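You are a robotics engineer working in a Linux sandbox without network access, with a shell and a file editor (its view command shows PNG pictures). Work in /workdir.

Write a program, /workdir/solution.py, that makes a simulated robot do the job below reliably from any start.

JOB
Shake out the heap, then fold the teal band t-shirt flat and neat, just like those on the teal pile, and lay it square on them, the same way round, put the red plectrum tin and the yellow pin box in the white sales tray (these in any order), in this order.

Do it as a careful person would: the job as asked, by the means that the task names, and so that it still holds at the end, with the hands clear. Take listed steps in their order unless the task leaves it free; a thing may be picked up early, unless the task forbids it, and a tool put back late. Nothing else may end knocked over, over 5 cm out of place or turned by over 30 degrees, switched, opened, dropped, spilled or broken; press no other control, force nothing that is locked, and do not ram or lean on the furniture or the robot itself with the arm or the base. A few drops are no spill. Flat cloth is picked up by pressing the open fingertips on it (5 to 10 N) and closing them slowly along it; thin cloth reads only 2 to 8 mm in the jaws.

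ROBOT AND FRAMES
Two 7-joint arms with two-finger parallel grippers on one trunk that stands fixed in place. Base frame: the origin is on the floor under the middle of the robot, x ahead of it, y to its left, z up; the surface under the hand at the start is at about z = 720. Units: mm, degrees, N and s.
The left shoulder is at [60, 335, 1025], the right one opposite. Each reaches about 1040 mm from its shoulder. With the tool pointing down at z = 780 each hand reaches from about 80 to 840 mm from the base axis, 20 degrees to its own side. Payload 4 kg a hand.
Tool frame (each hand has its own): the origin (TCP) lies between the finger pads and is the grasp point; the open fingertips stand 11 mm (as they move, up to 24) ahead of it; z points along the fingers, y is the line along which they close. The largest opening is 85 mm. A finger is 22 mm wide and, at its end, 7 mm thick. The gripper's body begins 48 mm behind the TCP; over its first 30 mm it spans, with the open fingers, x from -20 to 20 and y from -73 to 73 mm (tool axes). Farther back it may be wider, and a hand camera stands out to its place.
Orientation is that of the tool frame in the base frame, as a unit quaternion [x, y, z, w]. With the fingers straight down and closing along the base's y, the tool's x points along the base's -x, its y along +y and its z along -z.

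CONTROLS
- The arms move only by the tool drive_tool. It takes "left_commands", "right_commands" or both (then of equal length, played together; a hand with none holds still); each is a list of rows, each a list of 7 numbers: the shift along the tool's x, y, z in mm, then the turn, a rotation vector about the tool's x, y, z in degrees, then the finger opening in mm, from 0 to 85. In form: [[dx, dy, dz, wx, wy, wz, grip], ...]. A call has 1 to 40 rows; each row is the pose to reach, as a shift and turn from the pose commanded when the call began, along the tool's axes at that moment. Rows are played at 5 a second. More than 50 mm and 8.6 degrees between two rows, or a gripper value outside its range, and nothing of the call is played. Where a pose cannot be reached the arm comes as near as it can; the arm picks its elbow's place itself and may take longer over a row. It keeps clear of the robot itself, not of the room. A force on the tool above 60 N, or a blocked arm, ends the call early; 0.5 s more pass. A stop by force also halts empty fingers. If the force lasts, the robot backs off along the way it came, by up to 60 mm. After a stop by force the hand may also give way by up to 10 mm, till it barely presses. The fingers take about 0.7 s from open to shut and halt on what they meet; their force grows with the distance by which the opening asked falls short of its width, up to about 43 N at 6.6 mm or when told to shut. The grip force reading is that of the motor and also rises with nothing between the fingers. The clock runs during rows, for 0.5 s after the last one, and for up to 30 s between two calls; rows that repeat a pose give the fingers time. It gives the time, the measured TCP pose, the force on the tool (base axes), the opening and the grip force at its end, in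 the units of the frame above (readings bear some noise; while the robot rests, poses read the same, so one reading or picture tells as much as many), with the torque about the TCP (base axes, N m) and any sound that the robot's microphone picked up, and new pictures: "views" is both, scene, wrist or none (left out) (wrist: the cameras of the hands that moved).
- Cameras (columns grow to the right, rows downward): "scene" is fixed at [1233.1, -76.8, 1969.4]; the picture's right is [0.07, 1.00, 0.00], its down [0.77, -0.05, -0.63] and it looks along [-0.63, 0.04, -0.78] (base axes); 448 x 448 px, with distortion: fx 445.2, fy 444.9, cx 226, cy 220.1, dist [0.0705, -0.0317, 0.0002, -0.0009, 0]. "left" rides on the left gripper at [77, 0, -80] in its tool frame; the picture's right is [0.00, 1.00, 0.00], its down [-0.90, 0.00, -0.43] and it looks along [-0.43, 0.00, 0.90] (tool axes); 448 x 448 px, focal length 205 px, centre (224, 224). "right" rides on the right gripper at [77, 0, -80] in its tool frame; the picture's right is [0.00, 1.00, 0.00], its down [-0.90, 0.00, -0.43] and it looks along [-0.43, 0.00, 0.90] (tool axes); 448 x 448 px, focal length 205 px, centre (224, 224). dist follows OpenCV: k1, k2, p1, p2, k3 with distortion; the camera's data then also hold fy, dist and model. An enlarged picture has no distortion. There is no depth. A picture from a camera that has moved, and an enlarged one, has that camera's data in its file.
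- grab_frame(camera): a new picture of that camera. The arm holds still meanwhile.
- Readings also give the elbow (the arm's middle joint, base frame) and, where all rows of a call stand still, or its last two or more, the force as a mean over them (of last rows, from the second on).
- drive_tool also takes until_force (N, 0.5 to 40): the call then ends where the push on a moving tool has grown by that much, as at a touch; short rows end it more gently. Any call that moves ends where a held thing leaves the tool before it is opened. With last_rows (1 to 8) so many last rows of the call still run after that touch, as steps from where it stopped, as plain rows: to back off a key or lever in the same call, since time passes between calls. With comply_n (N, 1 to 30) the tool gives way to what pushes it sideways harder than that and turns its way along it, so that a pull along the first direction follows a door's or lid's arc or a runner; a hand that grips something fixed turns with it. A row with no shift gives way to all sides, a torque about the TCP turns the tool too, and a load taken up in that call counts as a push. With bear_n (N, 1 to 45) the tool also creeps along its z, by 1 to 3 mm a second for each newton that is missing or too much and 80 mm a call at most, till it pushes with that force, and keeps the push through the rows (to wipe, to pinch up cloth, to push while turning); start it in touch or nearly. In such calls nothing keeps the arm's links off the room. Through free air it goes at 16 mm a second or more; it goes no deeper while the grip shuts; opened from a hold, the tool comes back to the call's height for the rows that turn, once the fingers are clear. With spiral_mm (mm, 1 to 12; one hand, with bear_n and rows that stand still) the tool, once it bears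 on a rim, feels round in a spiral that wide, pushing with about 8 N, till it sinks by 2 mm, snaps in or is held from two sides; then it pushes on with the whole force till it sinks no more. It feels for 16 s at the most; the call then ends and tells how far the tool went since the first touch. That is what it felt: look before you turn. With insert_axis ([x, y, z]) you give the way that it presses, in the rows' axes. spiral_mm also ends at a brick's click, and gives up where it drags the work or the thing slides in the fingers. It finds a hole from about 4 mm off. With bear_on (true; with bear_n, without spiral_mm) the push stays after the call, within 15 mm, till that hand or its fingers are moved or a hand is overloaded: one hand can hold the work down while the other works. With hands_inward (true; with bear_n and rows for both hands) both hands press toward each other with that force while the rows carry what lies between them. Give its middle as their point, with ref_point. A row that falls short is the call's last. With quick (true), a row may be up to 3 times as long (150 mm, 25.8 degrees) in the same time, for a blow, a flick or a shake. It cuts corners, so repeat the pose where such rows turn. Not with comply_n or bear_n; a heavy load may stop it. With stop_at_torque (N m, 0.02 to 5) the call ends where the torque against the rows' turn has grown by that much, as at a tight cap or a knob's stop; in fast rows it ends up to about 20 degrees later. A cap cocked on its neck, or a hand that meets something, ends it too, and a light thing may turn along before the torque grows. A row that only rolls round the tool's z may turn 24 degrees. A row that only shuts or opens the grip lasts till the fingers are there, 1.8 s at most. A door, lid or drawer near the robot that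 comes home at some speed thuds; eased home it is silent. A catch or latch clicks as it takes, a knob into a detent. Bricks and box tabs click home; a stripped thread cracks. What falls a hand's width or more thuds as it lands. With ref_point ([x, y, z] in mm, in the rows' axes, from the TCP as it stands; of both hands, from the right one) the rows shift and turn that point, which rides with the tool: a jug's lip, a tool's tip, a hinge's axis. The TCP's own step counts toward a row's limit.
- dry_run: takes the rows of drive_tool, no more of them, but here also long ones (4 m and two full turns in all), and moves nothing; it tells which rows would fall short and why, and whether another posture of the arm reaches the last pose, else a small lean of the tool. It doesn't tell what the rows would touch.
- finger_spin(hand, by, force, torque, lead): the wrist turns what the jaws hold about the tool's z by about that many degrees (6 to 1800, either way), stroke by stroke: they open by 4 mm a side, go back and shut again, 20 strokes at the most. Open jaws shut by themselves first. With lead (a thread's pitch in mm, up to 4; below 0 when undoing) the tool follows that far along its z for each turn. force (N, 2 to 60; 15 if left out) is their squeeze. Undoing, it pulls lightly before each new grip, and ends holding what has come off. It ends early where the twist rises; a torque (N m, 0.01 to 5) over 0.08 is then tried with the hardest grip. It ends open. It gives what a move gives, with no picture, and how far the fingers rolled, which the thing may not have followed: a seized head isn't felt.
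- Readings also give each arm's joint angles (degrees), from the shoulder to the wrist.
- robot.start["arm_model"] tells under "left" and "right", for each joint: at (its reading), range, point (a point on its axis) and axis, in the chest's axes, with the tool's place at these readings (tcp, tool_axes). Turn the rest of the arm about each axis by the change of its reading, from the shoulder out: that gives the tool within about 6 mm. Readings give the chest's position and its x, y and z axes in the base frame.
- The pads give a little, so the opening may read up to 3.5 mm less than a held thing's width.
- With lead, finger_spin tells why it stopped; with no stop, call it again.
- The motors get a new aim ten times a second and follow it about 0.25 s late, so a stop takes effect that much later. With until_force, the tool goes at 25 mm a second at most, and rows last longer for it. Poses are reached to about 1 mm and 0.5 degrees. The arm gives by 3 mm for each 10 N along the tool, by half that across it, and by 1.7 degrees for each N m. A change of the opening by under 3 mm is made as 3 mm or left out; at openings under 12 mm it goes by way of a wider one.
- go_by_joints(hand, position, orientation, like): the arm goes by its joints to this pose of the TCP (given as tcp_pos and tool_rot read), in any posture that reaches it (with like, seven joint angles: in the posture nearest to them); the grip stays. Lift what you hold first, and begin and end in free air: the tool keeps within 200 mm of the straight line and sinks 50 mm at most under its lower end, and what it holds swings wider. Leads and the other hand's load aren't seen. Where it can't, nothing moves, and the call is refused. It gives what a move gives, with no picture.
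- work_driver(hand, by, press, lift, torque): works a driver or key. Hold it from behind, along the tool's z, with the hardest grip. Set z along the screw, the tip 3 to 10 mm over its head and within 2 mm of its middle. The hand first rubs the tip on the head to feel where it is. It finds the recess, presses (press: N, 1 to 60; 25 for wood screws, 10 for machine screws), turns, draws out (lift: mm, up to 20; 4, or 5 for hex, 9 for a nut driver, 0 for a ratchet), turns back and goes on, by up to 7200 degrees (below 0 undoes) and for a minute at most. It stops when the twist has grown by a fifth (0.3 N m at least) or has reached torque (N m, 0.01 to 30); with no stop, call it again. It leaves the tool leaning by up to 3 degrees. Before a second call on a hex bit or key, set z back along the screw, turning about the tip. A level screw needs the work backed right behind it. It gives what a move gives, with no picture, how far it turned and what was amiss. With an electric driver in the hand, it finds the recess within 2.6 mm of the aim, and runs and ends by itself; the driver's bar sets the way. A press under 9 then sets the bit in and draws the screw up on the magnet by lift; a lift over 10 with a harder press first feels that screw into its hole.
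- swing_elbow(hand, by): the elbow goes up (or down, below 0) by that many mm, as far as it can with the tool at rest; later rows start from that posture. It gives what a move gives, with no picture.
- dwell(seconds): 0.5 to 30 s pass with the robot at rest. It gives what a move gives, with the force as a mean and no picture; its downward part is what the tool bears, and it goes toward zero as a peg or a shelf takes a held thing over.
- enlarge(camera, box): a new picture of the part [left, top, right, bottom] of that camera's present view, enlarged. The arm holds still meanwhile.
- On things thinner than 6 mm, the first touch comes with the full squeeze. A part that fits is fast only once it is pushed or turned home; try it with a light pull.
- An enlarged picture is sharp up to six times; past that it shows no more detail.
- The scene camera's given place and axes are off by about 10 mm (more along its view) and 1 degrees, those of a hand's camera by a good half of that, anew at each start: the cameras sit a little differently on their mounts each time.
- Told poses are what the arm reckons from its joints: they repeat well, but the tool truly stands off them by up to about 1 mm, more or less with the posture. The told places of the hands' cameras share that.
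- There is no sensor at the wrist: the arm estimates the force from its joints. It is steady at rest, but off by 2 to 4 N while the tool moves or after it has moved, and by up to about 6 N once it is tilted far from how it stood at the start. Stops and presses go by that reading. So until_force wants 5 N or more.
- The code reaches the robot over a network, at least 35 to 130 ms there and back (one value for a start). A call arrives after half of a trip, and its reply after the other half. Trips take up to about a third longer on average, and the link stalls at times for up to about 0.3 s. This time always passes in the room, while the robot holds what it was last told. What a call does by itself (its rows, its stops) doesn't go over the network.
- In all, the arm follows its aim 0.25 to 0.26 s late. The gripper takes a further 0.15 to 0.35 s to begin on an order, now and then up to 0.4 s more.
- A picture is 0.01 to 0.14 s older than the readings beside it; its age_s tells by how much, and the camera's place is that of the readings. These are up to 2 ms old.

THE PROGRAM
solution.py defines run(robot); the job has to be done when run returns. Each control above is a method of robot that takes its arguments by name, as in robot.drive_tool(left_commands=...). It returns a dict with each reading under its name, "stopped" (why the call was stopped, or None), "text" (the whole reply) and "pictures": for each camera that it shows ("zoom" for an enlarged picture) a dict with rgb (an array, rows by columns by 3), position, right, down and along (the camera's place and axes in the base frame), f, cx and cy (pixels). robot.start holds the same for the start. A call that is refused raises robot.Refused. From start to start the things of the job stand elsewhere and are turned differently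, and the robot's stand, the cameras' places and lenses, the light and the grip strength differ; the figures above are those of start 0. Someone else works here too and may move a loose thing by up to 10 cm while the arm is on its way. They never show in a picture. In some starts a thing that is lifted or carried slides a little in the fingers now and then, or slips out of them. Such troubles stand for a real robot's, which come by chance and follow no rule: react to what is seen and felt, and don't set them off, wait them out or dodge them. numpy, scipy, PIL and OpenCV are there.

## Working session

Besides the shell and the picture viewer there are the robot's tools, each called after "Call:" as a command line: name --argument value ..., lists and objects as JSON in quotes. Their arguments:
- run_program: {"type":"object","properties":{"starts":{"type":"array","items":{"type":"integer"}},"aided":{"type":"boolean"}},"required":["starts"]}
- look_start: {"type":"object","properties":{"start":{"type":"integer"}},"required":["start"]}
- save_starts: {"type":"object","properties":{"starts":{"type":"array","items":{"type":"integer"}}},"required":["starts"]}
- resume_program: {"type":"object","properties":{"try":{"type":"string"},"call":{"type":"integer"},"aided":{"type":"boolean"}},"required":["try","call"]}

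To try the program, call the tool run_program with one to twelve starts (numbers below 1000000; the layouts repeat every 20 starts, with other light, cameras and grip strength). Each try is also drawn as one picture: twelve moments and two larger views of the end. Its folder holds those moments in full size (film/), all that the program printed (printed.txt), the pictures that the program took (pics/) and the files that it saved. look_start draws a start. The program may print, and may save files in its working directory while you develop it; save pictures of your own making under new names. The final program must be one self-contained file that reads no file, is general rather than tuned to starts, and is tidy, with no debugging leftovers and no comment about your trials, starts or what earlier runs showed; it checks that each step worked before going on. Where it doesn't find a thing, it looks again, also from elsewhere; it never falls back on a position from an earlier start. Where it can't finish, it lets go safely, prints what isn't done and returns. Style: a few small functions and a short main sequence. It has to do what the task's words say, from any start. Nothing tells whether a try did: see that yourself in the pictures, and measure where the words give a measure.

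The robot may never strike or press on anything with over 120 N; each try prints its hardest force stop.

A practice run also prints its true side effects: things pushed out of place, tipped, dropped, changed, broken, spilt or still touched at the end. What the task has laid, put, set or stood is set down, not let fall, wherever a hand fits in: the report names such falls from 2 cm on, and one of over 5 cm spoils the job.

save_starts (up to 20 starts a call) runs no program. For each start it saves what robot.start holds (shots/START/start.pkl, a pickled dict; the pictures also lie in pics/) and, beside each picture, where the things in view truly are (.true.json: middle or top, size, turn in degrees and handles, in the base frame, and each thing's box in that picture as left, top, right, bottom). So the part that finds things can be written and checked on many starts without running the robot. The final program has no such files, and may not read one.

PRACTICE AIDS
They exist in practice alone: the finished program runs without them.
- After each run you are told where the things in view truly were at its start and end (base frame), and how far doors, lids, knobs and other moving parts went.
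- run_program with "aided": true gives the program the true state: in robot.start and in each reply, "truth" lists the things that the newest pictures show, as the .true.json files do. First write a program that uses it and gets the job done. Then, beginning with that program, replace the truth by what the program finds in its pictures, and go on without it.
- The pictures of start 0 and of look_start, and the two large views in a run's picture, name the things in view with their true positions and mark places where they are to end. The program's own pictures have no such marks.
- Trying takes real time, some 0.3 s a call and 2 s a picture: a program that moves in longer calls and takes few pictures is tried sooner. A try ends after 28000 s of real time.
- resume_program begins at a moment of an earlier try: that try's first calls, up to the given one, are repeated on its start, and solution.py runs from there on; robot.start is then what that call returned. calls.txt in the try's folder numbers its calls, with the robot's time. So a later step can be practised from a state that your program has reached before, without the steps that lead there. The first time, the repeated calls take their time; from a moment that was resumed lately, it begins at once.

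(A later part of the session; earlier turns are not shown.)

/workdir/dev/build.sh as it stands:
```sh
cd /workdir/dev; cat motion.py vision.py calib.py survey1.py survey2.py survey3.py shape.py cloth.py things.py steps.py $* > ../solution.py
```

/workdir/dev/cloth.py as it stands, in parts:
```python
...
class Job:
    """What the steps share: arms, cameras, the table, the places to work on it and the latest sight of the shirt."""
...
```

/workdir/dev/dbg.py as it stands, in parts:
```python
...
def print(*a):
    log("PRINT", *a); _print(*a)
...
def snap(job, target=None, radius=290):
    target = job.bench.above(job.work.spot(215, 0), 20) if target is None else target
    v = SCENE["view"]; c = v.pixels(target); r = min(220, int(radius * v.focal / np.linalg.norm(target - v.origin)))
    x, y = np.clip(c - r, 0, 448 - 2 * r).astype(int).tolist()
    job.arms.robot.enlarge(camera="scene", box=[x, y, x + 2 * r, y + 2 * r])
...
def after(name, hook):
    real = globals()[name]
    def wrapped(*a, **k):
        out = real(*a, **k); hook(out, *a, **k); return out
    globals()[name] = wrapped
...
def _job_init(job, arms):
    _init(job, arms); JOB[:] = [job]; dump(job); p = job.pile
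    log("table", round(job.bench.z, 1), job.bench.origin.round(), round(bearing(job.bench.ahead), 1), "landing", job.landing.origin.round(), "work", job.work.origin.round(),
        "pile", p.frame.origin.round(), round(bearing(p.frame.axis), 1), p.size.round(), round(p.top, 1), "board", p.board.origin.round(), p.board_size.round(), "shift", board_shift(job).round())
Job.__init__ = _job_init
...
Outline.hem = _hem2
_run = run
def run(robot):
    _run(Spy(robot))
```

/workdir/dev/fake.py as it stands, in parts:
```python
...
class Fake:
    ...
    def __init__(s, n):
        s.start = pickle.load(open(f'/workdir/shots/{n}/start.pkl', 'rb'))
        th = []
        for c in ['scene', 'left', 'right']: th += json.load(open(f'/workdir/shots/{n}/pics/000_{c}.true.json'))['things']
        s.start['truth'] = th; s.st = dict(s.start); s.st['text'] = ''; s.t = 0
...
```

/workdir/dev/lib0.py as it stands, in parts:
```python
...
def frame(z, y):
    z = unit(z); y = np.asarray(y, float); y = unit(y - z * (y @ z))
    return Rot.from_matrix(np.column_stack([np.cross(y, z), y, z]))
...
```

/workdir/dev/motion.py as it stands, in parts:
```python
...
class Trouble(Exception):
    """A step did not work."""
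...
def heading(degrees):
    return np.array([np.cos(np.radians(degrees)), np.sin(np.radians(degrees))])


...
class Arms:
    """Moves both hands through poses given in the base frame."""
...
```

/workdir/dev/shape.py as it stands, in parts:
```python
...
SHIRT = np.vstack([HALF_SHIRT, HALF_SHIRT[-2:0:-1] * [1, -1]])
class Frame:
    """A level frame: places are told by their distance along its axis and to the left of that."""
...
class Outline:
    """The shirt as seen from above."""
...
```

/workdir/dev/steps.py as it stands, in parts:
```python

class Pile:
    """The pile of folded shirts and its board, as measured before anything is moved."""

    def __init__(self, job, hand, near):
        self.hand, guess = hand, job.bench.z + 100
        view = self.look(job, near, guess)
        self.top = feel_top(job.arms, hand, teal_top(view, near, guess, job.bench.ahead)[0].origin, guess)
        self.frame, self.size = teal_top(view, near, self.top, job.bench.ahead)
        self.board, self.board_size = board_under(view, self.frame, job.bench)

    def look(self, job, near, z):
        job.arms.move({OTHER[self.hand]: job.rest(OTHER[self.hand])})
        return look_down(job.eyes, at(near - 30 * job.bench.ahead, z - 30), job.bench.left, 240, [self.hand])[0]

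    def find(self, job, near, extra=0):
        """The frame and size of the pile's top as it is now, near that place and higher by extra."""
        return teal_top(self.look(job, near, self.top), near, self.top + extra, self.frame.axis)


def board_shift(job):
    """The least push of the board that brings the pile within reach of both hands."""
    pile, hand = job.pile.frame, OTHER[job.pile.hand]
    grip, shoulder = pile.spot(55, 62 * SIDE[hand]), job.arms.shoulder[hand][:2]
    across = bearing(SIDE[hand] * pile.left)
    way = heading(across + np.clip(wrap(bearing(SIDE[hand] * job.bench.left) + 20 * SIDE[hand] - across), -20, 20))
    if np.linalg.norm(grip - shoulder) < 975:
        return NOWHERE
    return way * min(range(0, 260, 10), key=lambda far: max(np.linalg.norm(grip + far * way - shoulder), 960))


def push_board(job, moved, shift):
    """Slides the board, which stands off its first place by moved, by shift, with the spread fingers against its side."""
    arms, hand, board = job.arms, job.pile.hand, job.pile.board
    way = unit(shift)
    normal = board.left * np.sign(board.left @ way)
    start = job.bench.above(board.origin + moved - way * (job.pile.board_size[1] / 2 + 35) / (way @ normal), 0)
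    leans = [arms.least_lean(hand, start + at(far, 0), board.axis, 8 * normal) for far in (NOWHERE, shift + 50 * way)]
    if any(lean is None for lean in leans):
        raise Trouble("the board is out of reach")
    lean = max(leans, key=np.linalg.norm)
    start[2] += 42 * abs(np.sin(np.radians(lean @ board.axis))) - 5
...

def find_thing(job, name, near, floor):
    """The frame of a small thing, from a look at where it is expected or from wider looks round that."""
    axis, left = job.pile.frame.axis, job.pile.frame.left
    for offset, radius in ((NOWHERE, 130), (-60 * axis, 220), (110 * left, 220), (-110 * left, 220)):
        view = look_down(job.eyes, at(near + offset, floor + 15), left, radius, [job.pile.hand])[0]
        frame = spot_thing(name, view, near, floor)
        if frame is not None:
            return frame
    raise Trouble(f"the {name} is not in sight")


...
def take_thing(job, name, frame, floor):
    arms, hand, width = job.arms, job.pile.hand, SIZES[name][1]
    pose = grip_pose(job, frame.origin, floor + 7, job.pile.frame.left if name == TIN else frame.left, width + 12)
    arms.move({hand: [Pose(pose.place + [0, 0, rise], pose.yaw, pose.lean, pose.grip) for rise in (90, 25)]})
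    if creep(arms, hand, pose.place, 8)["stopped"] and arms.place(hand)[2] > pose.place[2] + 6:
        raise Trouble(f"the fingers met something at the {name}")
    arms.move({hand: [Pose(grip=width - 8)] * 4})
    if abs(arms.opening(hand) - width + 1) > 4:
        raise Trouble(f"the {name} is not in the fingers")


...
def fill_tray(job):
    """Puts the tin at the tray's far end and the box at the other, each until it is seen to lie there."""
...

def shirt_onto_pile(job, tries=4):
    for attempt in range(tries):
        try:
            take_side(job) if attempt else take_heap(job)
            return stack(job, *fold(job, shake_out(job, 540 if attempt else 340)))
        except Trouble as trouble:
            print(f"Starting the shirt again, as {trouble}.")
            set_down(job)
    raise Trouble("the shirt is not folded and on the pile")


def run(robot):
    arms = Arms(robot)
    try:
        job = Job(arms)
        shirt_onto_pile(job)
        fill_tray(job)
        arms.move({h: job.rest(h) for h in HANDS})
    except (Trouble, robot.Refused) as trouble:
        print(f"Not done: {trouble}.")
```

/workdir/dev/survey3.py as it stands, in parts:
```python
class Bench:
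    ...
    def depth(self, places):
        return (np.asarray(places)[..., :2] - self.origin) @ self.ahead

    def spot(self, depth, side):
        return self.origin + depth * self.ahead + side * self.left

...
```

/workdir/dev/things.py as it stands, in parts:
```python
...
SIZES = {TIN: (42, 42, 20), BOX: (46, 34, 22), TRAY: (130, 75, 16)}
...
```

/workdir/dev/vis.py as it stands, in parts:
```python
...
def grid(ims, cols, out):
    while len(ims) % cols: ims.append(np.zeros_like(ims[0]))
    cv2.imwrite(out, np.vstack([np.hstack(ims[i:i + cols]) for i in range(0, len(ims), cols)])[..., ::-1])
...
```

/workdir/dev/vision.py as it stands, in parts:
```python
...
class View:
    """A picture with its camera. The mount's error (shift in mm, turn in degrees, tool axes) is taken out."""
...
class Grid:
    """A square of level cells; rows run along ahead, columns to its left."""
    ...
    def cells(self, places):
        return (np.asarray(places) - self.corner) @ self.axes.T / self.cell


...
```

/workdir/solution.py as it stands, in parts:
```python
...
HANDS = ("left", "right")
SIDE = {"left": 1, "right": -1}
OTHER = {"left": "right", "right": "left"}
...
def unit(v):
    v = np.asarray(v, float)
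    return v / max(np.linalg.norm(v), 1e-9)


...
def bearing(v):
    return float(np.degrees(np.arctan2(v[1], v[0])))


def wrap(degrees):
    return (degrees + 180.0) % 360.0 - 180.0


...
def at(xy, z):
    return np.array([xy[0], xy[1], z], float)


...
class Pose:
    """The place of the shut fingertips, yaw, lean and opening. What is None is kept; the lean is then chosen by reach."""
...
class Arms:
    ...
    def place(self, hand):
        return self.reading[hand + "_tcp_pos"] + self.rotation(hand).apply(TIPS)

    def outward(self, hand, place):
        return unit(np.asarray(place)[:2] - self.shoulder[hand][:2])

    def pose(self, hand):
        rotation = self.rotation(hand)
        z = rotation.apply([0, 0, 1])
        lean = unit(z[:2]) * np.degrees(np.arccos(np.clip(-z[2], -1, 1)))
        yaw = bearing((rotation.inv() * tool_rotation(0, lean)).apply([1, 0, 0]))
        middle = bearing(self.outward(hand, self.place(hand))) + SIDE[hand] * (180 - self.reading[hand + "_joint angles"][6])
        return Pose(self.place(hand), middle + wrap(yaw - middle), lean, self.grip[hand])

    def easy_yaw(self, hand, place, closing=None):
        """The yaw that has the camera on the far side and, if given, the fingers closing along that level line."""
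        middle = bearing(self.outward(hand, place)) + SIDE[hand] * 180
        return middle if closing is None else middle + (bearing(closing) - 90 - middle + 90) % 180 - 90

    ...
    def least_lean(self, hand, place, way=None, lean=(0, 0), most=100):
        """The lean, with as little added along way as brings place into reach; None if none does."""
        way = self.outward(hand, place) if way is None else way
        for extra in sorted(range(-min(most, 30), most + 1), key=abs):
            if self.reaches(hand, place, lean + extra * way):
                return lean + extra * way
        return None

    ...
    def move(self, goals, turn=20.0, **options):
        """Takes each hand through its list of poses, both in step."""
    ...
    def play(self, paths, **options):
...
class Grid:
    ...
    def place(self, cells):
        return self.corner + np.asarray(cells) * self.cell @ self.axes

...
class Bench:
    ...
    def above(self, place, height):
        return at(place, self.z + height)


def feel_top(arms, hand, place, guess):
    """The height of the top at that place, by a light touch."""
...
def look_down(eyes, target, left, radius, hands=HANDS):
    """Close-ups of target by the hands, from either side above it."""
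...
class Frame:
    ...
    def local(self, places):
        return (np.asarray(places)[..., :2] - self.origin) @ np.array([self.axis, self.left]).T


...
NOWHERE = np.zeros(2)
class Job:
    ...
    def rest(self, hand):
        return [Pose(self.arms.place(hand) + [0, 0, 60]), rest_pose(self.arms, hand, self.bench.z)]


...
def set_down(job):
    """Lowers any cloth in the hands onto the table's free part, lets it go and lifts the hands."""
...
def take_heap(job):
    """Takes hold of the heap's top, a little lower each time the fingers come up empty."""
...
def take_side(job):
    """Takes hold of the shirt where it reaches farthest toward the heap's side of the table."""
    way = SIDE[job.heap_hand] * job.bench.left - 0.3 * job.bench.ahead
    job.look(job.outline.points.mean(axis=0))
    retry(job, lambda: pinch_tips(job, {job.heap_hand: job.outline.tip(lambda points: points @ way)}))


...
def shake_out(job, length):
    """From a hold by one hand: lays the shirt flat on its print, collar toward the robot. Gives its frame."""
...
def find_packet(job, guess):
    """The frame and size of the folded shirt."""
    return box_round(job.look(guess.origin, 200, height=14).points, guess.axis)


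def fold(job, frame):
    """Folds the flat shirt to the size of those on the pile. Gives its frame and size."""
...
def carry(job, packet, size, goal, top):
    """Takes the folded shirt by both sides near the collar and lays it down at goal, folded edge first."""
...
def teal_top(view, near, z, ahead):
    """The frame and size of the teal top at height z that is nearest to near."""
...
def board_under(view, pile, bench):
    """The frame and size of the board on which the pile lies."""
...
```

View /workdir/start0/pics/000_scene.png

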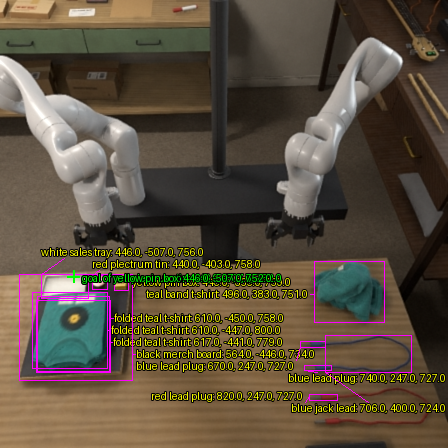

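```bash
cd /workdir; cat > dev/dry.py <<'E'
"""Runs the sequence on the kinematic stand-in with made-up outlines."""
import sys, os, pickle, numpy as np, cv2, traceback
sys.path[:0] = ['/workdir/dev', '/workdir']; os.chdir('/workdir/tmp')
import fake, solution as S
from scipy.spatial.transform import Rotation
def load(run, k):
    p, t = pickle.load(open(f'/workdir/runs/{run}/pic{k:03d}.pkl', 'rb'))
    v = S.View(p, p['hand'], Rotation.from_quat(p['tool'])); v.all = p['all']; return v
real = dict(S.__dict__); J0 = S.Job.__init__
def callers(): return [f.name for f in traceback.extract_stack()]
class F2(fake.Fake):
    def drive_tool(s, **kw):
        r = fake.Fake.drive_tool(s, **kw); c = callers(); r['stopped'] = None
        for h in S.HANDS:
            r[h + '_ft_force'] = [0, 0, 8]
            if kw.get(h + '_commands') and s.held and 'fill_tray' in c: s.st[h + '_opening'] = r[h + '_opening'] = max(r[h + '_opening'], s.held - 1)
        if 'feel_top' in c and 'until_force' in kw: r['stopped'] = 'touch'
        if 'push_board' in c and kw.get('until_force') == 6: r['stopped'] = 'touch'
        return r
for n in [int(a) for a in sys.argv[1:]] or [0, 1, 2, 3, 5, 7, 9, 13, 15, 16, 18, 19]:
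    R = F2(n); R.held = 0; V = {k: load(f'006_start{n}', k) for k in (7, 9, 17, 18, 19, 20)}
    th = V[7].all + V[9].all; R.st['truth'] = th
    T = lambda m: max((t for t in th if t['name'] == m), key=lambda t: t['centre'][2])
    fr = lambda t, d=90: S.Frame(t['centre'][:2], S.heading(t['yaw'] + d))
    heap = np.array(T('teal band t-shirt')['centre'][:2]); state = dict(k=0, moved=np.zeros(2), put={})
    def survey(arms, eyes, start):
        S.mount_errors = lambda *a: eyes.mount; S.shared_marks = lambda *a: ()
        ne, to = S.near_edge, S.things_on_table
        S.near_edge = lambda v, h, p, t: ne([V[17], V[19]], h, p, t); S.things_on_table = lambda v, *a: to([V[k] for k in (17, 18, 19, 20)], *a)
        try: return real['survey'](arms, eyes, start)
        finally: S.near_edge, S.things_on_table = ne, to
    S.survey = survey
    S.feel_top = lambda a, h, p, g: (real['feel_top'](a, h, p, g), 720. if g < 750 else 808.)[1]
    P = fr(T('folded teal t-shirt'))
    S.teal_top = lambda *a: (S.Frame(P.spot(-7, 0) + state['moved'], P.axis), np.array([207., 176.]))
    S.board_under = lambda *a: (fr(T('black merch board')), np.array([320., 268.]))
    def push(job, moved, shift): real['push_board'](job, moved, shift); state['moved'] = state['moved'] + shift
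    S.push_board = push
    S.spot_thing = lambda name, *a: state['put'].get(name) or fr(T(name), 0 if name == S.TRAY else 90)
    def take(job, name, *a): R.held = S.SIZES[name][1]; real['take_thing'](job, name, *a)
    def lay(job, name, tray, end, *a): real['lay_in_tray'](job, name, tray, end, *a); R.held = 0; state['put'][name] = S.Frame(tray.spot(end * 28, 0), tray.axis); print('   ', name, tray.spot(end * 28, 0).round())
    S.take_thing, S.lay_in_tray = take, lay
    jobs = []
    def init(s, *a): jobs.append(s); J0(s, *a)
    S.Job.__init__ = init
    def outline(s, views, bench, middle, height=3):
        job = jobs[-1]; s.grid = S.Grid(middle, 480, bench.ahead); F = job.work; c = callers()
        circle = lambda c, r: np.array([c + r * S.heading(a) for a in range(0, 360, 20)])
        rect = lambda a0, a1, w, F=F: F.spot(np.array([a0, a1, a1, a0]), np.array([w, w, -w, -w]))
        s.print_shows = False
        if 'take_heap' in c: poly = circle(heap, 90)
        elif 'string_out' in c: poly = circle(middle, 100)
        elif 'shake_out' in c:
            state['k'] += 1; poly = F.spot(*S.SHIRT.T) if state['k'] > 1 else job.landing.spot(*(S.SHIRT * [-.85, 1] + [370, 0]).T)
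        elif 'find_packet' in c: poly = rect(-105, 105, 90, S.Frame(middle, F.axis)); s.print_shows = True
        elif 'fold_sides' in c: state['k'] += 1; poly = rect(-10, 420, 92)
        else: poly = F.spot(*S.SHIRT.T)
        m = np.zeros(s.grid.points.shape[:2], 'u1'); cv2.fillPoly(m, [s.grid.cells(poly)[:, ::-1].round().astype('i4')], 1)
        s.mask = m > 0; s.points = s.grid.points[s.mask]
        s.inside = 2 * (S.ndimage.distance_transform_edt(s.mask) - S.ndimage.distance_transform_edt(~s.mask))
    S.Outline.__init__ = outline
    def loud(s, *a): Exception.__init__(s, *a); print('   TROUBLE', *a, '/'.join(callers()[1:-1]))
    S.Trouble.__init__ = loud
    try:
        S.run(R); j = jobs[-1]; print(n, 'done t', round(R.t), 'work', j.work.origin.round(), 'depth', j.bench.depth(j.work.origin).round(), 'landing', j.landing.origin.round(), 'shift', S.board_shift(j).round())
    except Exception as e: print(n, traceback.format_exc(limit=-3))
E
sh dev/build.sh; time python dev/dry.py 0 5 2>&1 | cut -c1-200 | head -60
```

```text
The folded shirt measures 211 x 182 mm, those on the pile 207 x 176 mm.
    red plectrum tin [ 446. -535.]
    yellow pin box [ 446. -479.]
0 done t 201 work [404. -24.] depth 30.0 landing [451. -81.] shift [0. 0.]
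The folded shirt measures 212 x 182 mm, those on the pile 207 x 176 mm.
    red plectrum tin [ 673. -583.]
    yellow pin box [ 675. -527.]
5 done t 232 work [595.  14.] depth 30.0 landing [595. -76.] shift [-65. 200.]
real	0m3.904s
user	0m3.716s
sys	0m0.235s
```

```bash
cd /workdir; python dev/dry.py 1 2 3 7 9 13 15 18 19 2>&1 | cut -c1-200 | grep -v "folded shirt measures" | head -60; python dev/dry.py 16 2>&1 | cut -c1-200 | head
```

```text
    red plectrum tin [ 627. -516.]
    yellow pin box [ 637. -462.]
1 done t 244 work [549.   3.] depth 30.0 landing [548. -27.] shift [-31. 177.]
    red plectrum tin [ 575. -540.]
    yellow pin box [ 585. -484.]
2 done t 226 work [494.  13.] depth 30.0 landing [492. -67.] shift [-27. 137.]
    red plectrum tin [ 475. -437.]
    yellow pin box [ 485. -381.]
3 done t 201 work [404.  67.] depth 30.0 landing [419.  27.] shift [0. 0.]
    red plectrum tin [ 370. -449.]
    yellow pin box [ 380. -395.]
7 done t 199 work [315. 100.] depth 30.0 landing [313.  30.] shift [0. 0.]
   TROUBLE the board is out of reach run/shirt_onto_pile/stack/push/push_board/loud
Starting the shirt again, as the board is out of reach.
   TROUBLE the board is out of reach run/shirt_onto_pile/stack/push/push_board/loud
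Starting the shirt again, as the board is out of reach.
   TROUBLE the board is out of reach run/shirt_onto_pile/stack/push/push_board/loud
Starting the shirt again, as the board is out of reach.
   TROUBLE the board is out of reach run/shirt_onto_pile/stack/push/push_board/loud
Starting the shirt again, as the board is out of reach.
   TROUBLE the shirt is not folded and on the pile run/shirt_onto_pile/loud
Not done: the shirt is not folded and on the pile.
9 done t 487 work [ 351. -265.] depth 75.0 landing [ 351. -305.] shift [-50. 141.]
    red plectrum tin [ 693. -562.]
    yellow pin box [ 679. -508.]
13 done t 223 work [601.  -8.] depth 30.0 landing [631. -38.] shift [-41. 113.]
    red plectrum tin [ 407. -416.]
    yellow pin box [ 407. -360.]
15 done t 200 work [350. 101.] depth 30.0 landing [395.  81.] shift [0. 0.]
    red plectrum tin [ 301. -320.]
    yellow pin box [ 307. -264.]
18 done t 201 work [341. 186.] depth 120.0 landing [356. 116.] shift [0. 0.]
    red plectrum tin [ 627. -636.]
    yellow pin box [ 623. -580.]
19 done t 228 work [556. -34.] depth 30.0 landing [ 556. -114.] shift [-58. 160.]
   TROUBLE the left hand does not reach [ 716. -594.  780.] run/shirt_onto_pile/shake_out/spread/move_both/move/complete/loud
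Starting the shirt again, as the left hand does not reach [ 716. -594.  780.].
   TROUBLE the left hand does not reach [ 716. -594.  780.] run/shirt_onto_pile/shake_out/spread/move_both/move/complete/loud
Starting the shirt again, as the left hand does not reach [ 716. -594.  780.].
   TROUBLE the left hand does not reach [ 716. -594.  780.] run/shirt_onto_pile/shake_out/spread/move_both/move/complete/loud
Starting the shirt again, as the left hand does not reach [ 716. -594.  780.].
   TROUBLE the left hand does not reach [ 716. -594.  780.] run/shirt_onto_pile/shake_out/spread/move_both/move/complete/loud
Starting the shirt again, as the left hand does not reach [ 716. -594.  780.].
   TROUBLE the shirt is not folded and on the pile run/shirt_onto_pile/loud
Not done: the shirt is not folded and on the pile.
```

```bash
cd /workdir; python - <<'E'
import sys; sys.path[:0]=['dev','.']
import pickle, numpy as np, solution as S, fake
for n in (9,16):
    th=pickle.load(open(f'runs/006_start{n}/pic009.pkl','rb'))[0]['all']
    for x in th: print(n, x['name'], x.get('centre'), x.get('yaw'))
a=S.Arms(fake.Fake(9)); print(a.shoulder)
E
```

```text
9 teal band t-shirt [371.0, 114.0, 751.0] None
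9 red plectrum tin [378.0, -721.0, 758.0] -74.0
9 tray None -74.0
9 yellow pin box [361.0, -654.0, 759.0] -74.0
9 folded teal t-shirt [553.0, -714.0, 800.0] -73.0
9 folded teal t-shirt [558.0, -706.0, 779.0] -72.0
9 folded teal t-shirt [554.0, -712.0, 758.0] -75.0
9 black merch board [509.0, -726.0, 734.0] -74.0
9 white sales tray [414.0, -818.0, 756.0] -74.0
9 blue lead plug [570.0, -53.0, 727.0] -178.0
9 blue jack lead [606.0, 100.0, 724.0] None
9 blue lead plug [640.0, -53.0, 727.0] -1.0
16 teal band t-shirt [641.0, -167.0, 751.0] None
16 red plectrum tin [33.0, -784.0, 758.0] -126.0
16 tray None -126.0
16 yellow pin box [75.0, -730.0, 759.0] -126.0
16 folded teal t-shirt [146.0, -918.0, 800.0] -126.0
16 folded teal t-shirt [158.0, -914.0, 779.0] -124.0
16 folded teal t-shirt [150.0, -916.0, 758.0] -127.0
16 black merch board [110.0, -891.0, 734.0] -126.0
16 white sales tray [-22.0, -872.0, 756.0] -126.0
16 blue lead plug [648.0, -441.0, 727.0] 137.0
16 blue jack lead [782.0, -358.0, 724.0] None
{'left': array([  64.06668,  333.18718, 1025.     ]), 'right': array([  58.93294, -335.51182, 1025.     ])}
```

Call:
look_start --start 9

```text
time_s: 0.0
left_tcp_pos: [452.3, -82.6, 1079.1]
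left_tool_rot: [0.0, 1.0, 0.0, 0.0]
left_ft_force: [0.0, 0.0, 0.0]
left_moment: [0.0, 0.0, 0.0]
left_opening: 85.2
left_grasp_force: 0.1
left_joint angles: [50.3, 37.4, 9.9, 47.3, -6.0, 95.7, 137.0]
left_elbow: [228.0, 136.0, 1358.1]
right_tcp_pos: [380.0, -539.7, 1062.3]
right_tool_rot: [0.0, 1.0, 0.0, 0.0]
right_ft_force: [0.0, 0.0, 0.0]
right_moment: [0.0, 0.0, 0.0]
right_opening: 85.2
right_grasp_force: 0.0
right_joint angles: [-9.6, 10.6, 29.2, 92.8, -5.3, 78.0, -140.5]
right_elbow: [137.9, -349.9, 1438.0]
chest position: [-0.1, -0.2, 1025.0]
chest axes: [[1.0, -0.0002, 0.0], [0.0002, 1.0, 0.0], [0.0, 0.0, 1.0]]
pictures: runs/020_start9/pics/000_scene.png, runs/020_start9/pics/000_right.png, runs/020_start9/pics/000_left.png
```

Call:
look_start --start 16

```text
time_s: 0.0
left_tcp_pos: [375.6, -26.4, 995.6]
left_tool_rot: [0.0, 1.0, 0.0, 0.001]
left_ft_force: [0.0, 0.0, 0.0]
left_moment: [0.0, 0.0, 0.0]
left_opening: 85.1
left_grasp_force: 0.0
left_joint angles: [50.7, 25.0, 3.6, 83.8, -1.6, 71.2, 133.1]
left_elbow: [177.1, 196.1, 1406.0]
right_tcp_pos: [64.6, -801.5, 1040.6]
right_tool_rot: [0.0, 1.0, 0.0, 0.0]
right_ft_force: [0.0, 0.0, 0.0]
right_moment: [0.0, 0.0, 0.0]
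right_opening: 85.1
right_grasp_force: 0.1
right_joint angles: [-73.5, 23.6, 24.8, 79.2, -9.8, 79.4, -81.7]
right_elbow: [103.0, -495.2, 1409.0]
chest position: [-0.1, 0.0, 1024.8]
chest axes: [[1.0, 0.0, 0.0], [0.0, 1.0, 0.0], [0.0, 0.0, 1.0]]
pictures: runs/021_start16/pics/000_scene.png, runs/021_start16/pics/000_right.png, runs/021_start16/pics/000_left.png
```

View /workdir/runs/020_start9/pics/000_scene.png

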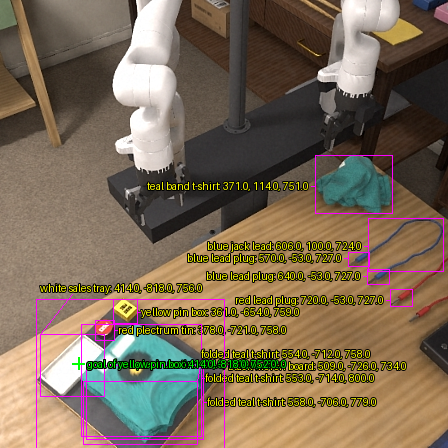

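View /workdir/runs/021_start16/pics/000_scene.png

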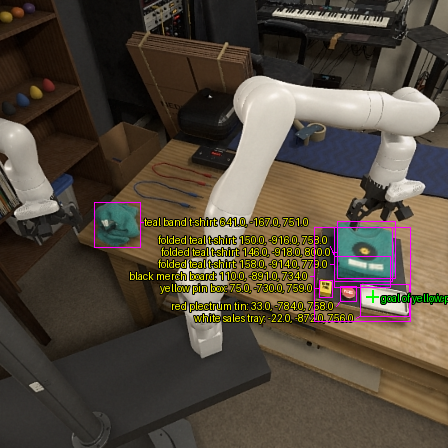

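```bash
cd /workdir; python - <<'E'
p='dev/steps.py'; s=open(p).read()
a=s.index("class Pile:"); b=s.index("def find_thing")
s=s[:a]+'''class Pile:
    """The pile of folded shirts: where it was at first (home), where it is now (frame), its height and its board."""

    def __init__(self, job, hand, near):
        self.hand, guess = hand, job.bench.z + 100
        view = self.look(job, near, guess)
        self.top = feel_top(job.arms, hand, teal_top(view, near, guess, job.bench.ahead)[0].origin, guess)
        self.home, self.size = teal_top(view, near, self.top, job.bench.ahead)
        board, size = board_under(view, self.home, job.bench)
        self.frame, self.board_middle, self.board_width = self.home, self.home.local(board.origin), size[1]

    def look(self, job, near, z):
        job.arms.move({OTHER[self.hand]: job.rest(OTHER[self.hand])})
        return look_down(job.eyes, at(near - 30 * job.bench.ahead, z - 30), job.bench.left, 240, [self.hand])[0]

    def find(self, job, extra=0):
        """Looks where the pile's top, higher by extra, is now. Gives its size."""
        view = self.look(job, self.frame.origin, self.top)
        self.frame, size = teal_top(view, self.frame.origin, self.top + extra, self.frame.axis)
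        return size


def board_shift(job):
    """The least push of the board that brings the pile within reach of both hands."""
    pile, hand = job.pile.frame, OTHER[job.pile.hand]
    grip, shoulder = pile.spot(55, 62 * SIDE[hand]), job.arms.shoulder[hand][:2]
    across = bearing(SIDE[hand] * pile.left)
    way = heading(across + np.clip(wrap(bearing(SIDE[hand] * job.bench.left) + 20 * SIDE[hand] - across), -20, 20))
    if np.linalg.norm(grip - shoulder) < 975:
        return NOWHERE
    return way * min(range(0, 260, 10), key=lambda far: max(np.linalg.norm(grip + far * way - shoulder), 960))


def creep(arms, hand, place, force):
    """Moves the hand slowly toward place until it meets that force. Tells whether it did."""
    p = arms.pose(hand)
    spots = np.linspace(p.place, place, int(np.linalg.norm(place - p.place) / 8) + 2)[1:]
    return arms.play({hand: [Pose(spot, p.yaw, p.lean, p.grip) for spot in spots]}, until_force=force)["stopped"]


def push_board(job, shift):
    """Slides the board by shift, with the shut fingers against its side."""
    arms, pile, hand, way = job.arms, job.pile, job.pile.hand, unit(shift)
    normal = pile.frame.left * np.sign(pile.frame.left @ way)
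    start = job.bench.above(pile.frame.spot(*pile.board_middle + [10, 0]) - way * (pile.board_width / 2 + 40) / (way @ normal), 12)
    tilt = 10 * (arms.outward(hand, start) @ normal) * normal
    leans = [arms.least_lean(hand, start + at(far, 0), pile.frame.axis, tilt) for far in (NOWHERE, shift + 50 * way)]
    if any(lean is None for lean in leans):
        raise Trouble("the board is out of reach")
    lean, yaw = max(leans, key=np.linalg.norm), arms.easy_yaw(hand, start)
    yaw += wrap(bearing(normal) - yaw)
    arms.move({hand: [Pose(at(arms.place(hand), job.bench.z + 220)), *[Pose(start + [0, 0, rise], yaw, lean, 0) for rise in (200, 35)]],
               OTHER[hand]: job.rest(OTHER[hand])})
    felt = not creep(arms, hand, start, 10) and creep(arms, hand, start + at(70 * way, 0), 6)
    slid = felt and not creep(arms, hand, arms.place(hand) + at(shift, 0), 35)
    arms.move({hand: [Pose(arms.place(hand) - at(back * normal, -rise), None, lean) for back, rise in ((25, 0), (35, 200))]})
    if not slid:
        raise Trouble("the board would not slide")
    pile.frame = Frame(pile.frame.origin + shift, pile.frame.axis)


def return_board(job, extra):
    """Slides the board back to where it was."""
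    for _ in range(3):
        shift = job.pile.home.origin - job.pile.frame.origin
        across = job.pile.frame.left * (job.pile.frame.left @ shift)
        if np.linalg.norm(across) < 20:
            return
        push_board(job, across + (shift - across) * min(1, 0.5 * np.linalg.norm(across) / np.linalg.norm(shift - across)))
        job.pile.find(job, extra)


def stack(job, packet, size):
    """Lays the folded shirt on the pile; a board that is too far off is first slid nearer."""
    pile, shift = job.pile, board_shift(job)
    if shift.any():
        lack = 275 - SIDE[pile.hand] * packet.local(pile.frame.origin + shift)[1]
        if lack > 0:
            goal = Frame(packet.spot(0, -SIDE[pile.hand] * (lack + 20)), packet.axis)
            carry(job, packet, size, goal, job.bench.z)
            packet, size = find_packet(job, goal)
        push_board(job, shift)
    pile.find(job)
    carry(job, packet, size, pile.frame, pile.top)
    pile.find(job, 15)


'''+s[b:]
s=s.replace('''creep(arms, hand, pose.place, 8)["stopped"] and''','''creep(arms, hand, pose.place, 8) and''')
a=s.index("def shirt_onto_pile")
s=s[:a]+'''def shirt_onto_pile(job, tries=4):
    for attempt in range(tries):
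        try:
            take_side(job) if attempt else take_heap(job)
            return stack(job, *fold(job, shake_out(job, 540 if attempt else 340)))
        except Trouble as trouble:
            print(f"Starting the shirt again, as {trouble}.")
            set_down(job)
            return_board(job, 0)
    raise Trouble("the shirt is not folded and on the pile")


def run(robot):
    arms = Arms(robot)
    try:
        job = Job(arms)
        shirt_onto_pile(job)
        return_board(job, 15)
        fill_tray(job)
        arms.move({h: job.rest(h) for h in HANDS})
    except (Trouble, robot.Refused) as trouble:
        print(f"Not done: {trouble}.")
'''
open(p,'w').write(s)
p='dev/dbg.py'; s=open(p).read()
s=s.replace('"board", p.board.origin.round(), p.board_size.round()','"board", p.board_middle.round(), round(p.board_width)')
s=s.replace("_run = run\n","""after("fold_in_half", lambda out, job, *a: snap(job, job.bench.above(out.origin, 20), 200))
after("carry", lambda out, job, p, s, goal, top: snap(job, at(goal.origin, top), 200))
_sop = shirt_onto_pile
def shirt_onto_pile(job): _sop(job, TRIES)
TRIES = 2
_run = run
""")
open(p,'w').write(s)
p='dev/dry.py'; s=open(p).read()
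s=s.replace("def push(job, moved, shift): real['push_board'](job, moved, shift)","def push(job, shift): real['push_board'](job, shift)").replace("[320., 268.]","[320., 268.]")
open(p,'w').write(s)
E
sh dev/build.sh; python dev/dry.py 0 5 9 1 13 19 2 2>&1 | cut -c1-200 | grep -v "folded shirt measures" | head -60; sh dev/build.sh dbg.py; python -c "import ast;ast.parse(open('solution.py').read())"
```

```text
    red plectrum tin [ 446. -535.]
    yellow pin box [ 446. -479.]
0 done t 201 work [404. -24.] depth 30.0 landing [451. -81.] shift [0. 0.]
    red plectrum tin [ 673. -583.]
    yellow pin box [ 675. -527.]
5 done t 233 work [595.  14.] depth 30.0 landing [595. -76.] shift [-65. 200.]
    red plectrum tin [ 422. -845.]
    yellow pin box [ 406. -791.]
9 done t 230 work [ 351. -265.] depth 75.0 landing [ 351. -305.] shift [-50. 141.]
    red plectrum tin [ 627. -516.]
    yellow pin box [ 637. -462.]
1 done t 230 work [549.   3.] depth 30.0 landing [548. -27.] shift [-31. 177.]
    red plectrum tin [ 693. -562.]
    yellow pin box [ 679. -508.]
13 done t 225 work [601.  -8.] depth 30.0 landing [631. -38.] shift [-41. 113.]
    red plectrum tin [ 627. -636.]
    yellow pin box [ 623. -580.]
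19 done t 230 work [556. -34.] depth 30.0 landing [ 556. -114.] shift [-58. 160.]
    red plectrum tin [ 575. -540.]
    yellow pin box [ 585. -484.]
2 done t 228 work [494.  13.] depth 30.0 landing [492. -67.] shift [-27. 137.]
```

```bash
cd /workdir; python - <<'E'
p='dev/dbg.py'; s=open(p).read()
s=s.replace("def shirt_onto_pile(job): _sop(job, TRIES)\nTRIES = 2","""def shirt_onto_pile(job):
    try: _sop(job, TRIES)
    except Trouble as t: print("GAVE UP", t)
TRIES = 1""")
open(p,'w').write(s)
E
sh dev/build.sh dbg.py
```

```text
(no output)
```

Call:
run_program --starts '[0,5,7,9]' --aided true

```text
start 0: the program ran to its end; ended at 250 s after 134 calls; force stops 0; side effects: none; picture: runs/022_start0/film.png
truly, at the start (base frame, mm): teal band t-shirt middle [496.0, 383.0, 751.0], its own corners (two of the hem, then the upper outer ends) [[521.0, 320.0, 722.0], [497.0, 374.0, 721.0], [577.0, 446.0, 721.0], [444.0, 307.0, 721.0]], the middle of its top edge [472.0, 482.0, 722.0], 20% lying open; red plectrum tin middle [440.0, -403.0, 758.0], turned -90.0 degrees; tray top [446.0, -507.0, 752.0], turned -90.0 degrees; yellow pin box middle [443.0, -335.0, 759.0], turned -90.0 degrees; folded teal t-shirt middle [610.0, -447.0, 800.0], turned -90.0 degrees; folded teal t-shirt middle [617.0, -441.0, 779.0], turned -89.0 degrees; folded teal t-shirt middle [610.0, -450.0, 758.0], turned -92.0 degrees; black merch board middle [564.0, -446.0, 734.0], turned -90.0 degrees; white sales tray middle [446.0, -507.0, 756.0], turned -90.0 degrees; blue lead plug middle [670.0, 247.0, 727.0], turned -178.0 degrees; blue lead plug middle [740.0, 247.0, 727.0], turned -1.0 degrees; blue jack lead middle [706.0, 400.0, 724.0]; red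 lead plug middle [820.0, 247.0, 727.0], turned -1.0 degrees
truly, at the end (base frame, mm): teal band t-shirt middle [637.0, 6.0, 725.0], its own corners (two of the hem, then the upper outer ends) [[786.0, 142.0, 733.0], [793.0, -143.0, 729.0], [558.0, -136.0, 721.0], [583.0, 173.0, 721.0]], the middle of its top edge [440.0, 8.0, 722.0], 82% lying open; red plectrum tin middle [444.0, -531.0, 762.0], turned -92.0 degrees; tray top [446.0, -508.0, 752.0], turned -90.0 degrees; yellow pin box middle [445.0, -476.0, 763.0], turned -90.0 degrees; red lead plug middle [820.0, 247.0, 727.0], turned -1.0 degrees; blue lead plug middle [740.0, 247.0, 727.0], turned -1.0 degrees; red lead plug middle [880.0, 247.0, 727.0], turned -178.0 degrees; blue lead plug middle [670.0, 247.0, 727.0], turned -178.0 degrees; cable tester middle [990.0, 260.0, 740.0], turned -90.0 degrees; red jack lead middle [851.0, 398.0, 724.0]; blue jack lead middle [706.0, 400.0, 724.0]; white sales tray middle [446.0, -508.0, 756.0], turned -90.0 degrees; folded teal t-shirt middle [610.0, -447.0, 800.0], turned -90.0 degrees; folded teal t-shirt middle [617.0, -442.0, 779.0], turned -89.0 degrees; black merch board middle [564.0, -446.0, 734.0], turned -90.0 degrees; folded teal t-shirt middle [610.0, -450.0, 758.0], turned -92.0 degrees
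Starting the shirt again, as the shirt would not lie flat.
GAVE UP the shirt is not folded and on the pile
Not done: the white sales tray is not in sight.

start 5: the program ran to its end; ended at 290 s after 145 calls; force stops 0; side effects: none; picture: runs/022_start5/film.png
truly, at the start (base frame, mm): teal band t-shirt middle [669.0, 402.0, 751.0], its own corners (two of the hem, then the upper outer ends) [[669.0, 334.0, 722.0], [667.0, 393.0, 721.0], [768.0, 433.0, 721.0], [593.0, 350.0, 721.0]], the middle of its top edge [681.0, 502.0, 722.0], 21% lying open; red plectrum tin middle [672.0, -451.0, 758.0], turned -93.0 degrees; tray top [674.0, -555.0, 752.0], turned -93.0 degrees; yellow pin box middle [678.0, -383.0, 759.0], turned -93.0 degrees; white sales tray middle [674.0, -555.0, 756.0], turned -93.0 degrees
truly, at the end (base frame, mm): teal band t-shirt middle [825.0, -16.0, 725.0], its own corners (two of the hem, then the upper outer ends) [[1003.0, 131.0, 749.0], [987.0, -150.0, 743.0], [754.0, -154.0, 721.0], [751.0, 123.0, 721.0]], the middle of its top edge [628.0, -18.0, 722.0], 86% lying open; red plectrum tin middle [673.0, -582.0, 762.0], turned -93.0 degrees; tray top [674.0, -555.0, 752.0], turned -93.0 degrees; yellow pin box middle [675.0, -525.0, 763.0], turned -92.0 degrees
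truly, parts that move: badge die slide slides from 0 (shut) to 100 (open) mm: 0 at the start, 0 to 0 on the way, 0 at the end; tester test button slides from 0 (shut) to 3 (open) mm: -0 at the start, -0 to -0 on the way, -0 at the end
Starting the shirt again, as the shirt would not lie flat.
GAVE UP the shirt is not folded and on the pile

start 7: the program ran to its end; ended at 266 s after 135 calls; force stops 0; side effects: none; picture: runs/022_start7/film.png
truly, at the start (base frame, mm): teal band t-shirt middle [388.0, 468.0, 751.0], its own corners (two of the hem, then the upper outer ends) [[390.0, 400.0, 722.0], [386.0, 459.0, 721.0], [486.0, 501.0, 721.0], [313.0, 414.0, 721.0]], the middle of its top edge [398.0, 568.0, 722.0], 21% lying open; red plectrum tin middle [387.0, -318.0, 758.0], turned -101.0 degrees; tray top [375.0, -422.0, 752.0], turned -101.0 degrees; yellow pin box middle [402.0, -252.0, 759.0], turned -101.0 degrees; folded teal t-shirt middle [546.0, -391.0, 800.0], turned -100.0 degrees; folded teal t-shirt middle [552.0, -395.0, 779.0], turned -99.0 degrees; folded teal t-shirt middle [545.0, -399.0, 758.0], turned -102.0 degrees; black merch board middle [502.0, -382.0, 734.0], turned -101.0 degrees; blue lead plug middle [570.0, 347.0, 727.0], turned -178.0 degrees; white sales tray middle [375.0, -422.0, 756.0], turned -101.0 degrees; blue lead plug middle [640.0, 347.0, 727.0], turned -1.0 degrees; red lead plug middle [720.0, 347.0, 727.0], turned -1.0 degrees; red lead plug middle [780.0, 347.0, 727.0], turned -178.0 degrees; blue jack lead middle [606.0, 500.0, 724.0]
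truly, at the end (base frame, mm): teal band t-shirt middle [536.0, 108.0, 725.0], its own corners (two of the hem, then the upper outer ends) [[685.0, 228.0, 736.0], [694.0, -44.0, 733.0], [445.0, -44.0, 721.0], [463.0, 237.0, 721.0]], the middle of its top edge [336.0, 113.0, 722.0], 82% lying open; red plectrum tin middle [369.0, -447.0, 762.0], turned -102.0 degrees; tray top [375.0, -422.0, 752.0], turned -101.0 degrees; yellow pin box middle [381.0, -393.0, 763.0], turned -101.0 degrees; folded teal t-shirt middle [546.0, -392.0, 800.0], turned -100.0 degrees; folded teal t-shirt middle [552.0, -395.0, 779.0], turned -99.0 degrees; white sales tray middle [375.0, -422.0, 756.0], turned -101.0 degrees; folded teal t-shirt middle [545.0, -399.0, 758.0], turned -102.0 degrees; black merch board middle [502.0, -382.0, 734.0], turned -101.0 degrees; blue lead plug middle [570.0, 347.0, 727.0], turned -178.0 degrees; blue jack lead middle [606.0, 500.0, 724.0]
truly, parts that move: badge die slide slides from 0 (shut) to 100 (open) mm: 0 at the start, 0 to 0 on the way, 0 at the end
Starting the shirt again, as the shirt would not lie flat.
GAVE UP the shirt is not folded and on the pile

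start 9: the program ran to its end; ended at 119 s after 81 calls; force stops 0; side effects: none; picture: runs/022_start9/film.png
truly, at the start (base frame, mm): teal band t-shirt middle [371.0, 114.0, 751.0], its own corners (two of the hem, then the upper outer ends) [[374.0, 46.0, 722.0], [369.0, 105.0, 721.0], [469.0, 148.0, 721.0], [297.0, 59.0, 721.0]], the middle of its top edge [380.0, 214.0, 722.0], 20% lying open; red plectrum tin middle [378.0, -721.0, 758.0], turned -74.0 degrees; tray top [414.0, -818.0, 752.0], turned -74.0 degrees; yellow pin box middle [361.0, -654.0, 759.0], turned -74.0 degrees; folded teal t-shirt middle [553.0, -714.0, 800.0], turned -73.0 degrees; folded teal t-shirt middle [558.0, -706.0, 779.0], turned -72.0 degrees; blue lead plug middle [570.0, -53.0, 727.0], turned -178.0 degrees; folded teal t-shirt middle [554.0, -712.0, 758.0], turned -75.0 degrees; black merch board middle [509.0, -726.0, 734.0], turned -74.0 degrees; blue lead plug middle [640.0, -53.0, 727.0], turned -1.0 degrees; white sales tray middle [414.0, -818.0, 756.0], turned -74.0 degrees; blue jack lead middle [606.0, 100.0, 724.0]; red lead plug middle [720.0, -53.0, 727.0], turned -1.0 degrees
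truly, at the end (base frame, mm): teal band t-shirt middle [485.0, -16.0, 754.0], its own corners (two of the hem, then the upper outer ends) [[481.0, -96.0, 722.0], [527.0, 65.0, 722.0], [527.0, 26.0, 721.0], [512.0, -74.0, 779.0]], the middle of its top edge [460.0, -51.0, 761.0], 15% lying open; red plectrum tin middle [427.0, -842.0, 762.0], turned -74.0 degrees; tray top [414.0, -819.0, 752.0], turned -74.0 degrees; yellow pin box middle [406.0, -792.0, 763.0], turned -74.0 degrees; blue lead plug middle [570.0, -53.0, 727.0], turned -178.0 degrees; blue lead plug middle [640.0, -53.0, 727.0], turned -1.0 degrees; blue jack lead middle [606.0, 100.0, 724.0]; red lead plug middle [720.0, -53.0, 727.0], turned -1.0 degrees; red lead plug middle [780.0, -53.0, 727.0], turned -178.0 degrees; white sales tray middle [414.0, -819.0, 756.0], turned -74.0 degrees; red jack lead middle [751.0, 98.0, 724.0]; folded teal t-shirt middle [553.0, -714.0, 800.0], turned -73.0 degrees; folded teal t-shirt middle [558.0, -707.0, 779.0], turned -72.0 degrees; black merch board middle [509.0, -726.0, 734.0], turned -74.0 degrees; folded teal t-shirt middle [555.0, -712.0, 758.0], turned -75.0 degrees; cable tester middle [890.0, -40.0, 740.0], turned -90.0 degrees
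Starting the shirt again, as the left hand fell short of [ 402. -412. 1273.].
GAVE UP the shirt is not folded and on the pile
Not done: the white sales tray is not in sight.
```

```bash
cd /workdir; for s in 0 5 7 9; do echo == $s; grep -E "^(table|likeness|flat|PRINT|found|box)" runs/022_start$s/log.txt | tr '\n' ';' | cut -c1-1500; echo; grep -E "enlarge" runs/022_start$s/log.txt | grep -E "shake_out/look|string_out" | awk '{print $1,$3,$NF}' | tr '\n' ' '; echo; done
```

```text
== 0
box [ 603. -444.] -0.2 [202. 170.];box [ 604. -445.] 1.3 [209. 176.];box [ 572. -444.] 1.8 [314. 266.];table 719.8 [372. -44.] -0.7 landing [447. -45.] work [403.   5.] pile [ 604. -445.] 1.3 [209. 176.] 808.1 board [-32.   1.] 266 shift [0. 0.];likeness 1.01 [ 1. -0.];likeness 0.6 [-1.  0.];likeness 0.91 [ 1. -0.];likeness 1.01 [-1.  0.];flat False [453.  10.] -0.7 print False;likeness 0.89 [ 1. -0.];likeness 1.01 [-1.  0.];flat False [443.   1.] 0.4 print False;likeness 0.92 [ 1. -0.];likeness 1.01 [-1.  0.];flat False [441.  16.] -3.8 print False;likeness 0.9 [ 1. -0.];likeness 1.01 [-1.  0.];flat False [435.  15.] -0.5 print False;likeness 0.89 [ 1. -0.];likeness 1.0 [-1.  0.];flat False [436.  13.] -0.9 print False;PRINT Starting the shirt again, as the shirt would not lie flat.;PRINT GAVE UP the shirt is not folded and on the pile;found white sales tray [ 445.  -505.1] 90;found red plectrum tin [ 440.  -401.6] 45;found yellow pin box [ 443.  -335.6] 180;found red plectrum tin [ 440.  -401.1] 0;found white sales tray [ 446.  -506.1] 90;found red plectrum tin [ 443.9 -530.9] 27;found yellow pin box [ 443.  -333.6] 180;found yellow pin box [ 443.  -333.6] 180;PRINT Not done: the white sales tray is not in sight.;

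#30 left @shake_out/string_out/look #38 right @shake_out/string_out/look #47 left @shake_out/look #48 right @shake_out/look #55 left @shake_out/look #56 right @shake_out/look #63 left @shake_out/look #64 right @shake_out/look #71 left @shake_out/look #72 right @shake_out/look #79 left @shake_out/look #80 right @shake_out/look #87 left @shake_out/look #88 right @shake_out/look 
== 5
box [ 832. -498.] -0.0 [202. 173.];box [ 834. -499.] -1.5 [209. 179.];box [ 804. -499.] -0.5 [321. 267.];table 720.5 [571. -29.] 1.0 landing [602. -79.] work [600.  -9.] pile [ 834. -499.] -1.5 [209. 179.] 809.8 board [-30.  -1.] 267 shift [-67. 199.];likeness 1.01 [1. 0.];likeness 0.6 [-1. -0.];likeness 0.88 [1. 0.];likeness 1.01 [-1. -0.];flat False [656. -13.] -0.3 print False;likeness 0.87 [1. 0.];likeness 1.01 [-1. -0.];flat False [628.  -2.] -1.4 print False;likeness 0.85 [1. 0.];likeness 1.01 [-1. -0.];flat False [628. -20.] 3.8 print False;likeness 0.91 [1. 0.];likeness 1.01 [-1. -0.];flat False [624. -21.] 2.4 print False;likeness 0.88 [1. 0.];likeness 1.01 [-1. -0.];flat False [627. -38.] 5.5 print False;PRINT Starting the shirt again, as the shirt would not lie flat.;PRINT GAVE UP the shirt is not folded and on the pile;found white sales tray [ 675.4 -555.5] 88;found red plectrum tin [ 673.8 -450.7] 90;found yellow pin box [ 678.8 -383.7] 180;found red plectrum tin [ 673.8 -450.7] 90;found white sales tray [ 675.2 -555. ] 88;found red plectrum tin [ 675.3 -583.2] 90;found yellow pin box [ 679.7 -382.5] 178;found yellow pin box [ 679.7 -383. ] 180;found white sales tray [ 672.8 -554.3] 88;found red plectrum tin [ 674.3 -582.2] 90;found yellow pin box [ 676.7 -524.5] 180;

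#30 left @shake_out/string_out/look #38 right @shake_out/string_out/look #47 left @shake_out/look #48 right @shake_out/look #55 left @shake_out/look #56 right @shake_out/look #65 left @shake_out/look #66 right @shake_out/look #75 left @shake_out/look #76 right @shake_out/look #83 left @shake_out/look #84 right @shake_out/look #92 left @shake_out/look #93 right @shake_out/look 
== 7
box [ 538. -390.] -9.9 [202. 171.];box [ 539. -390.] -9.9 [208. 176.];box [ 509. -384.] -11.9 [326. 266.];table 719.3 [274.  37.] -0.4 landing [319.  27.] work [305.  97.] pile [ 539. -390.] -9.9 [208. 176.] 808.9 board [-31.   1.] 266 shift [0. 0.];likeness 1.01 [ 1. -0.];likeness 0.65 [-1.  0.];likeness 0.91 [ 1. -0.];likeness 1.01 [-1.  0.];flat False [352. 116.] -2.9 print False;likeness 0.87 [ 1. -0.];likeness 1.01 [-1.  0.];flat False [348.  91.] -1.4 print False;likeness 0.9 [ 1. -0.];likeness 1.01 [-1.  0.];flat False [341. 117.] -3.3 print False;likeness 0.89 [ 1. -0.];likeness 1.0 [-1.  0.];flat False [346. 110.] 0.1 print False;likeness 0.88 [ 1. -0.];likeness 1.01 [-1.  0.];flat False [342. 108.] -0.5 print False;PRINT Starting the shirt again, as the shirt would not lie flat.;PRINT GAVE UP the shirt is not folded and on the pile;found white sales tray [ 375.9 -416.8] 80;found red plectrum tin [ 387.4 -318. ] 45;found yellow pin box [ 402.6 -254. ] 170;found red plectrum tin [ 387.9 -317.5] 90;found white sales tray [ 375.1 -422.4] 79;found red plectrum tin [ 370.9 -443.5] 90;found yellow pin box [ 402.7 -251.3] 169;found yellow pin box [ 402.6 -251. ] 170;found white sales tray [ 373.6 -422. ] 79;found red plectrum tin [ 370.4 -447.5] 90;found yellow pin box [ 380.  -390.8] 169;

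#30 left @shake_out/string_out/look #38 right @shake_out/string_out/look #47 left @shake_out/look #48 right @shake_out/look #55 left @shake_out/look #56 right @shake_out/look #63 left @shake_out/look #64 right @shake_out/look #71 left @shake_out/look #72 right @shake_out/look #79 left @shake_out/look #80 right @shake_out/look #87 left @shake_out/look #88 right @shake_out/look 
== 9
box [ 545. -716.] 17.6 [205. 174.];box [ 547. -716.] 17.6 [211. 179.];box [ 518. -725.] 17.6 [329. 269.];table 720.1 [ 267. -326.] 0.1 landing [ 342. -306.] work [ 356. -176.] pile [ 547. -716.] 17.6 [211. 179.] 809.3 board [-31.   0.] 269 shift [-51. 141.];PRINT Starting the shirt again, as the left hand fell short of [ 402. -412. 1273.].;PRINT GAVE UP the shirt is not folded and on the pile;found white sales tray [ 417.1 -814.1] 107;found red plectrum tin [ 377.4 -719.8] 90;found yellow pin box [ 361.1 -655.8] 17;found red plectrum tin [ 377.9 -721.3] 90;found white sales tray [ 414.1 -819.8] 107;found red plectrum tin [ 426.9 -838.8] 180;found yellow pin box [ 361.7 -653.6] 16;found yellow pin box [ 362.1 -653.8] 17;PRINT Not done: the white sales tray is not in sight.;

#30 left @shake_out/string_out/look 
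```

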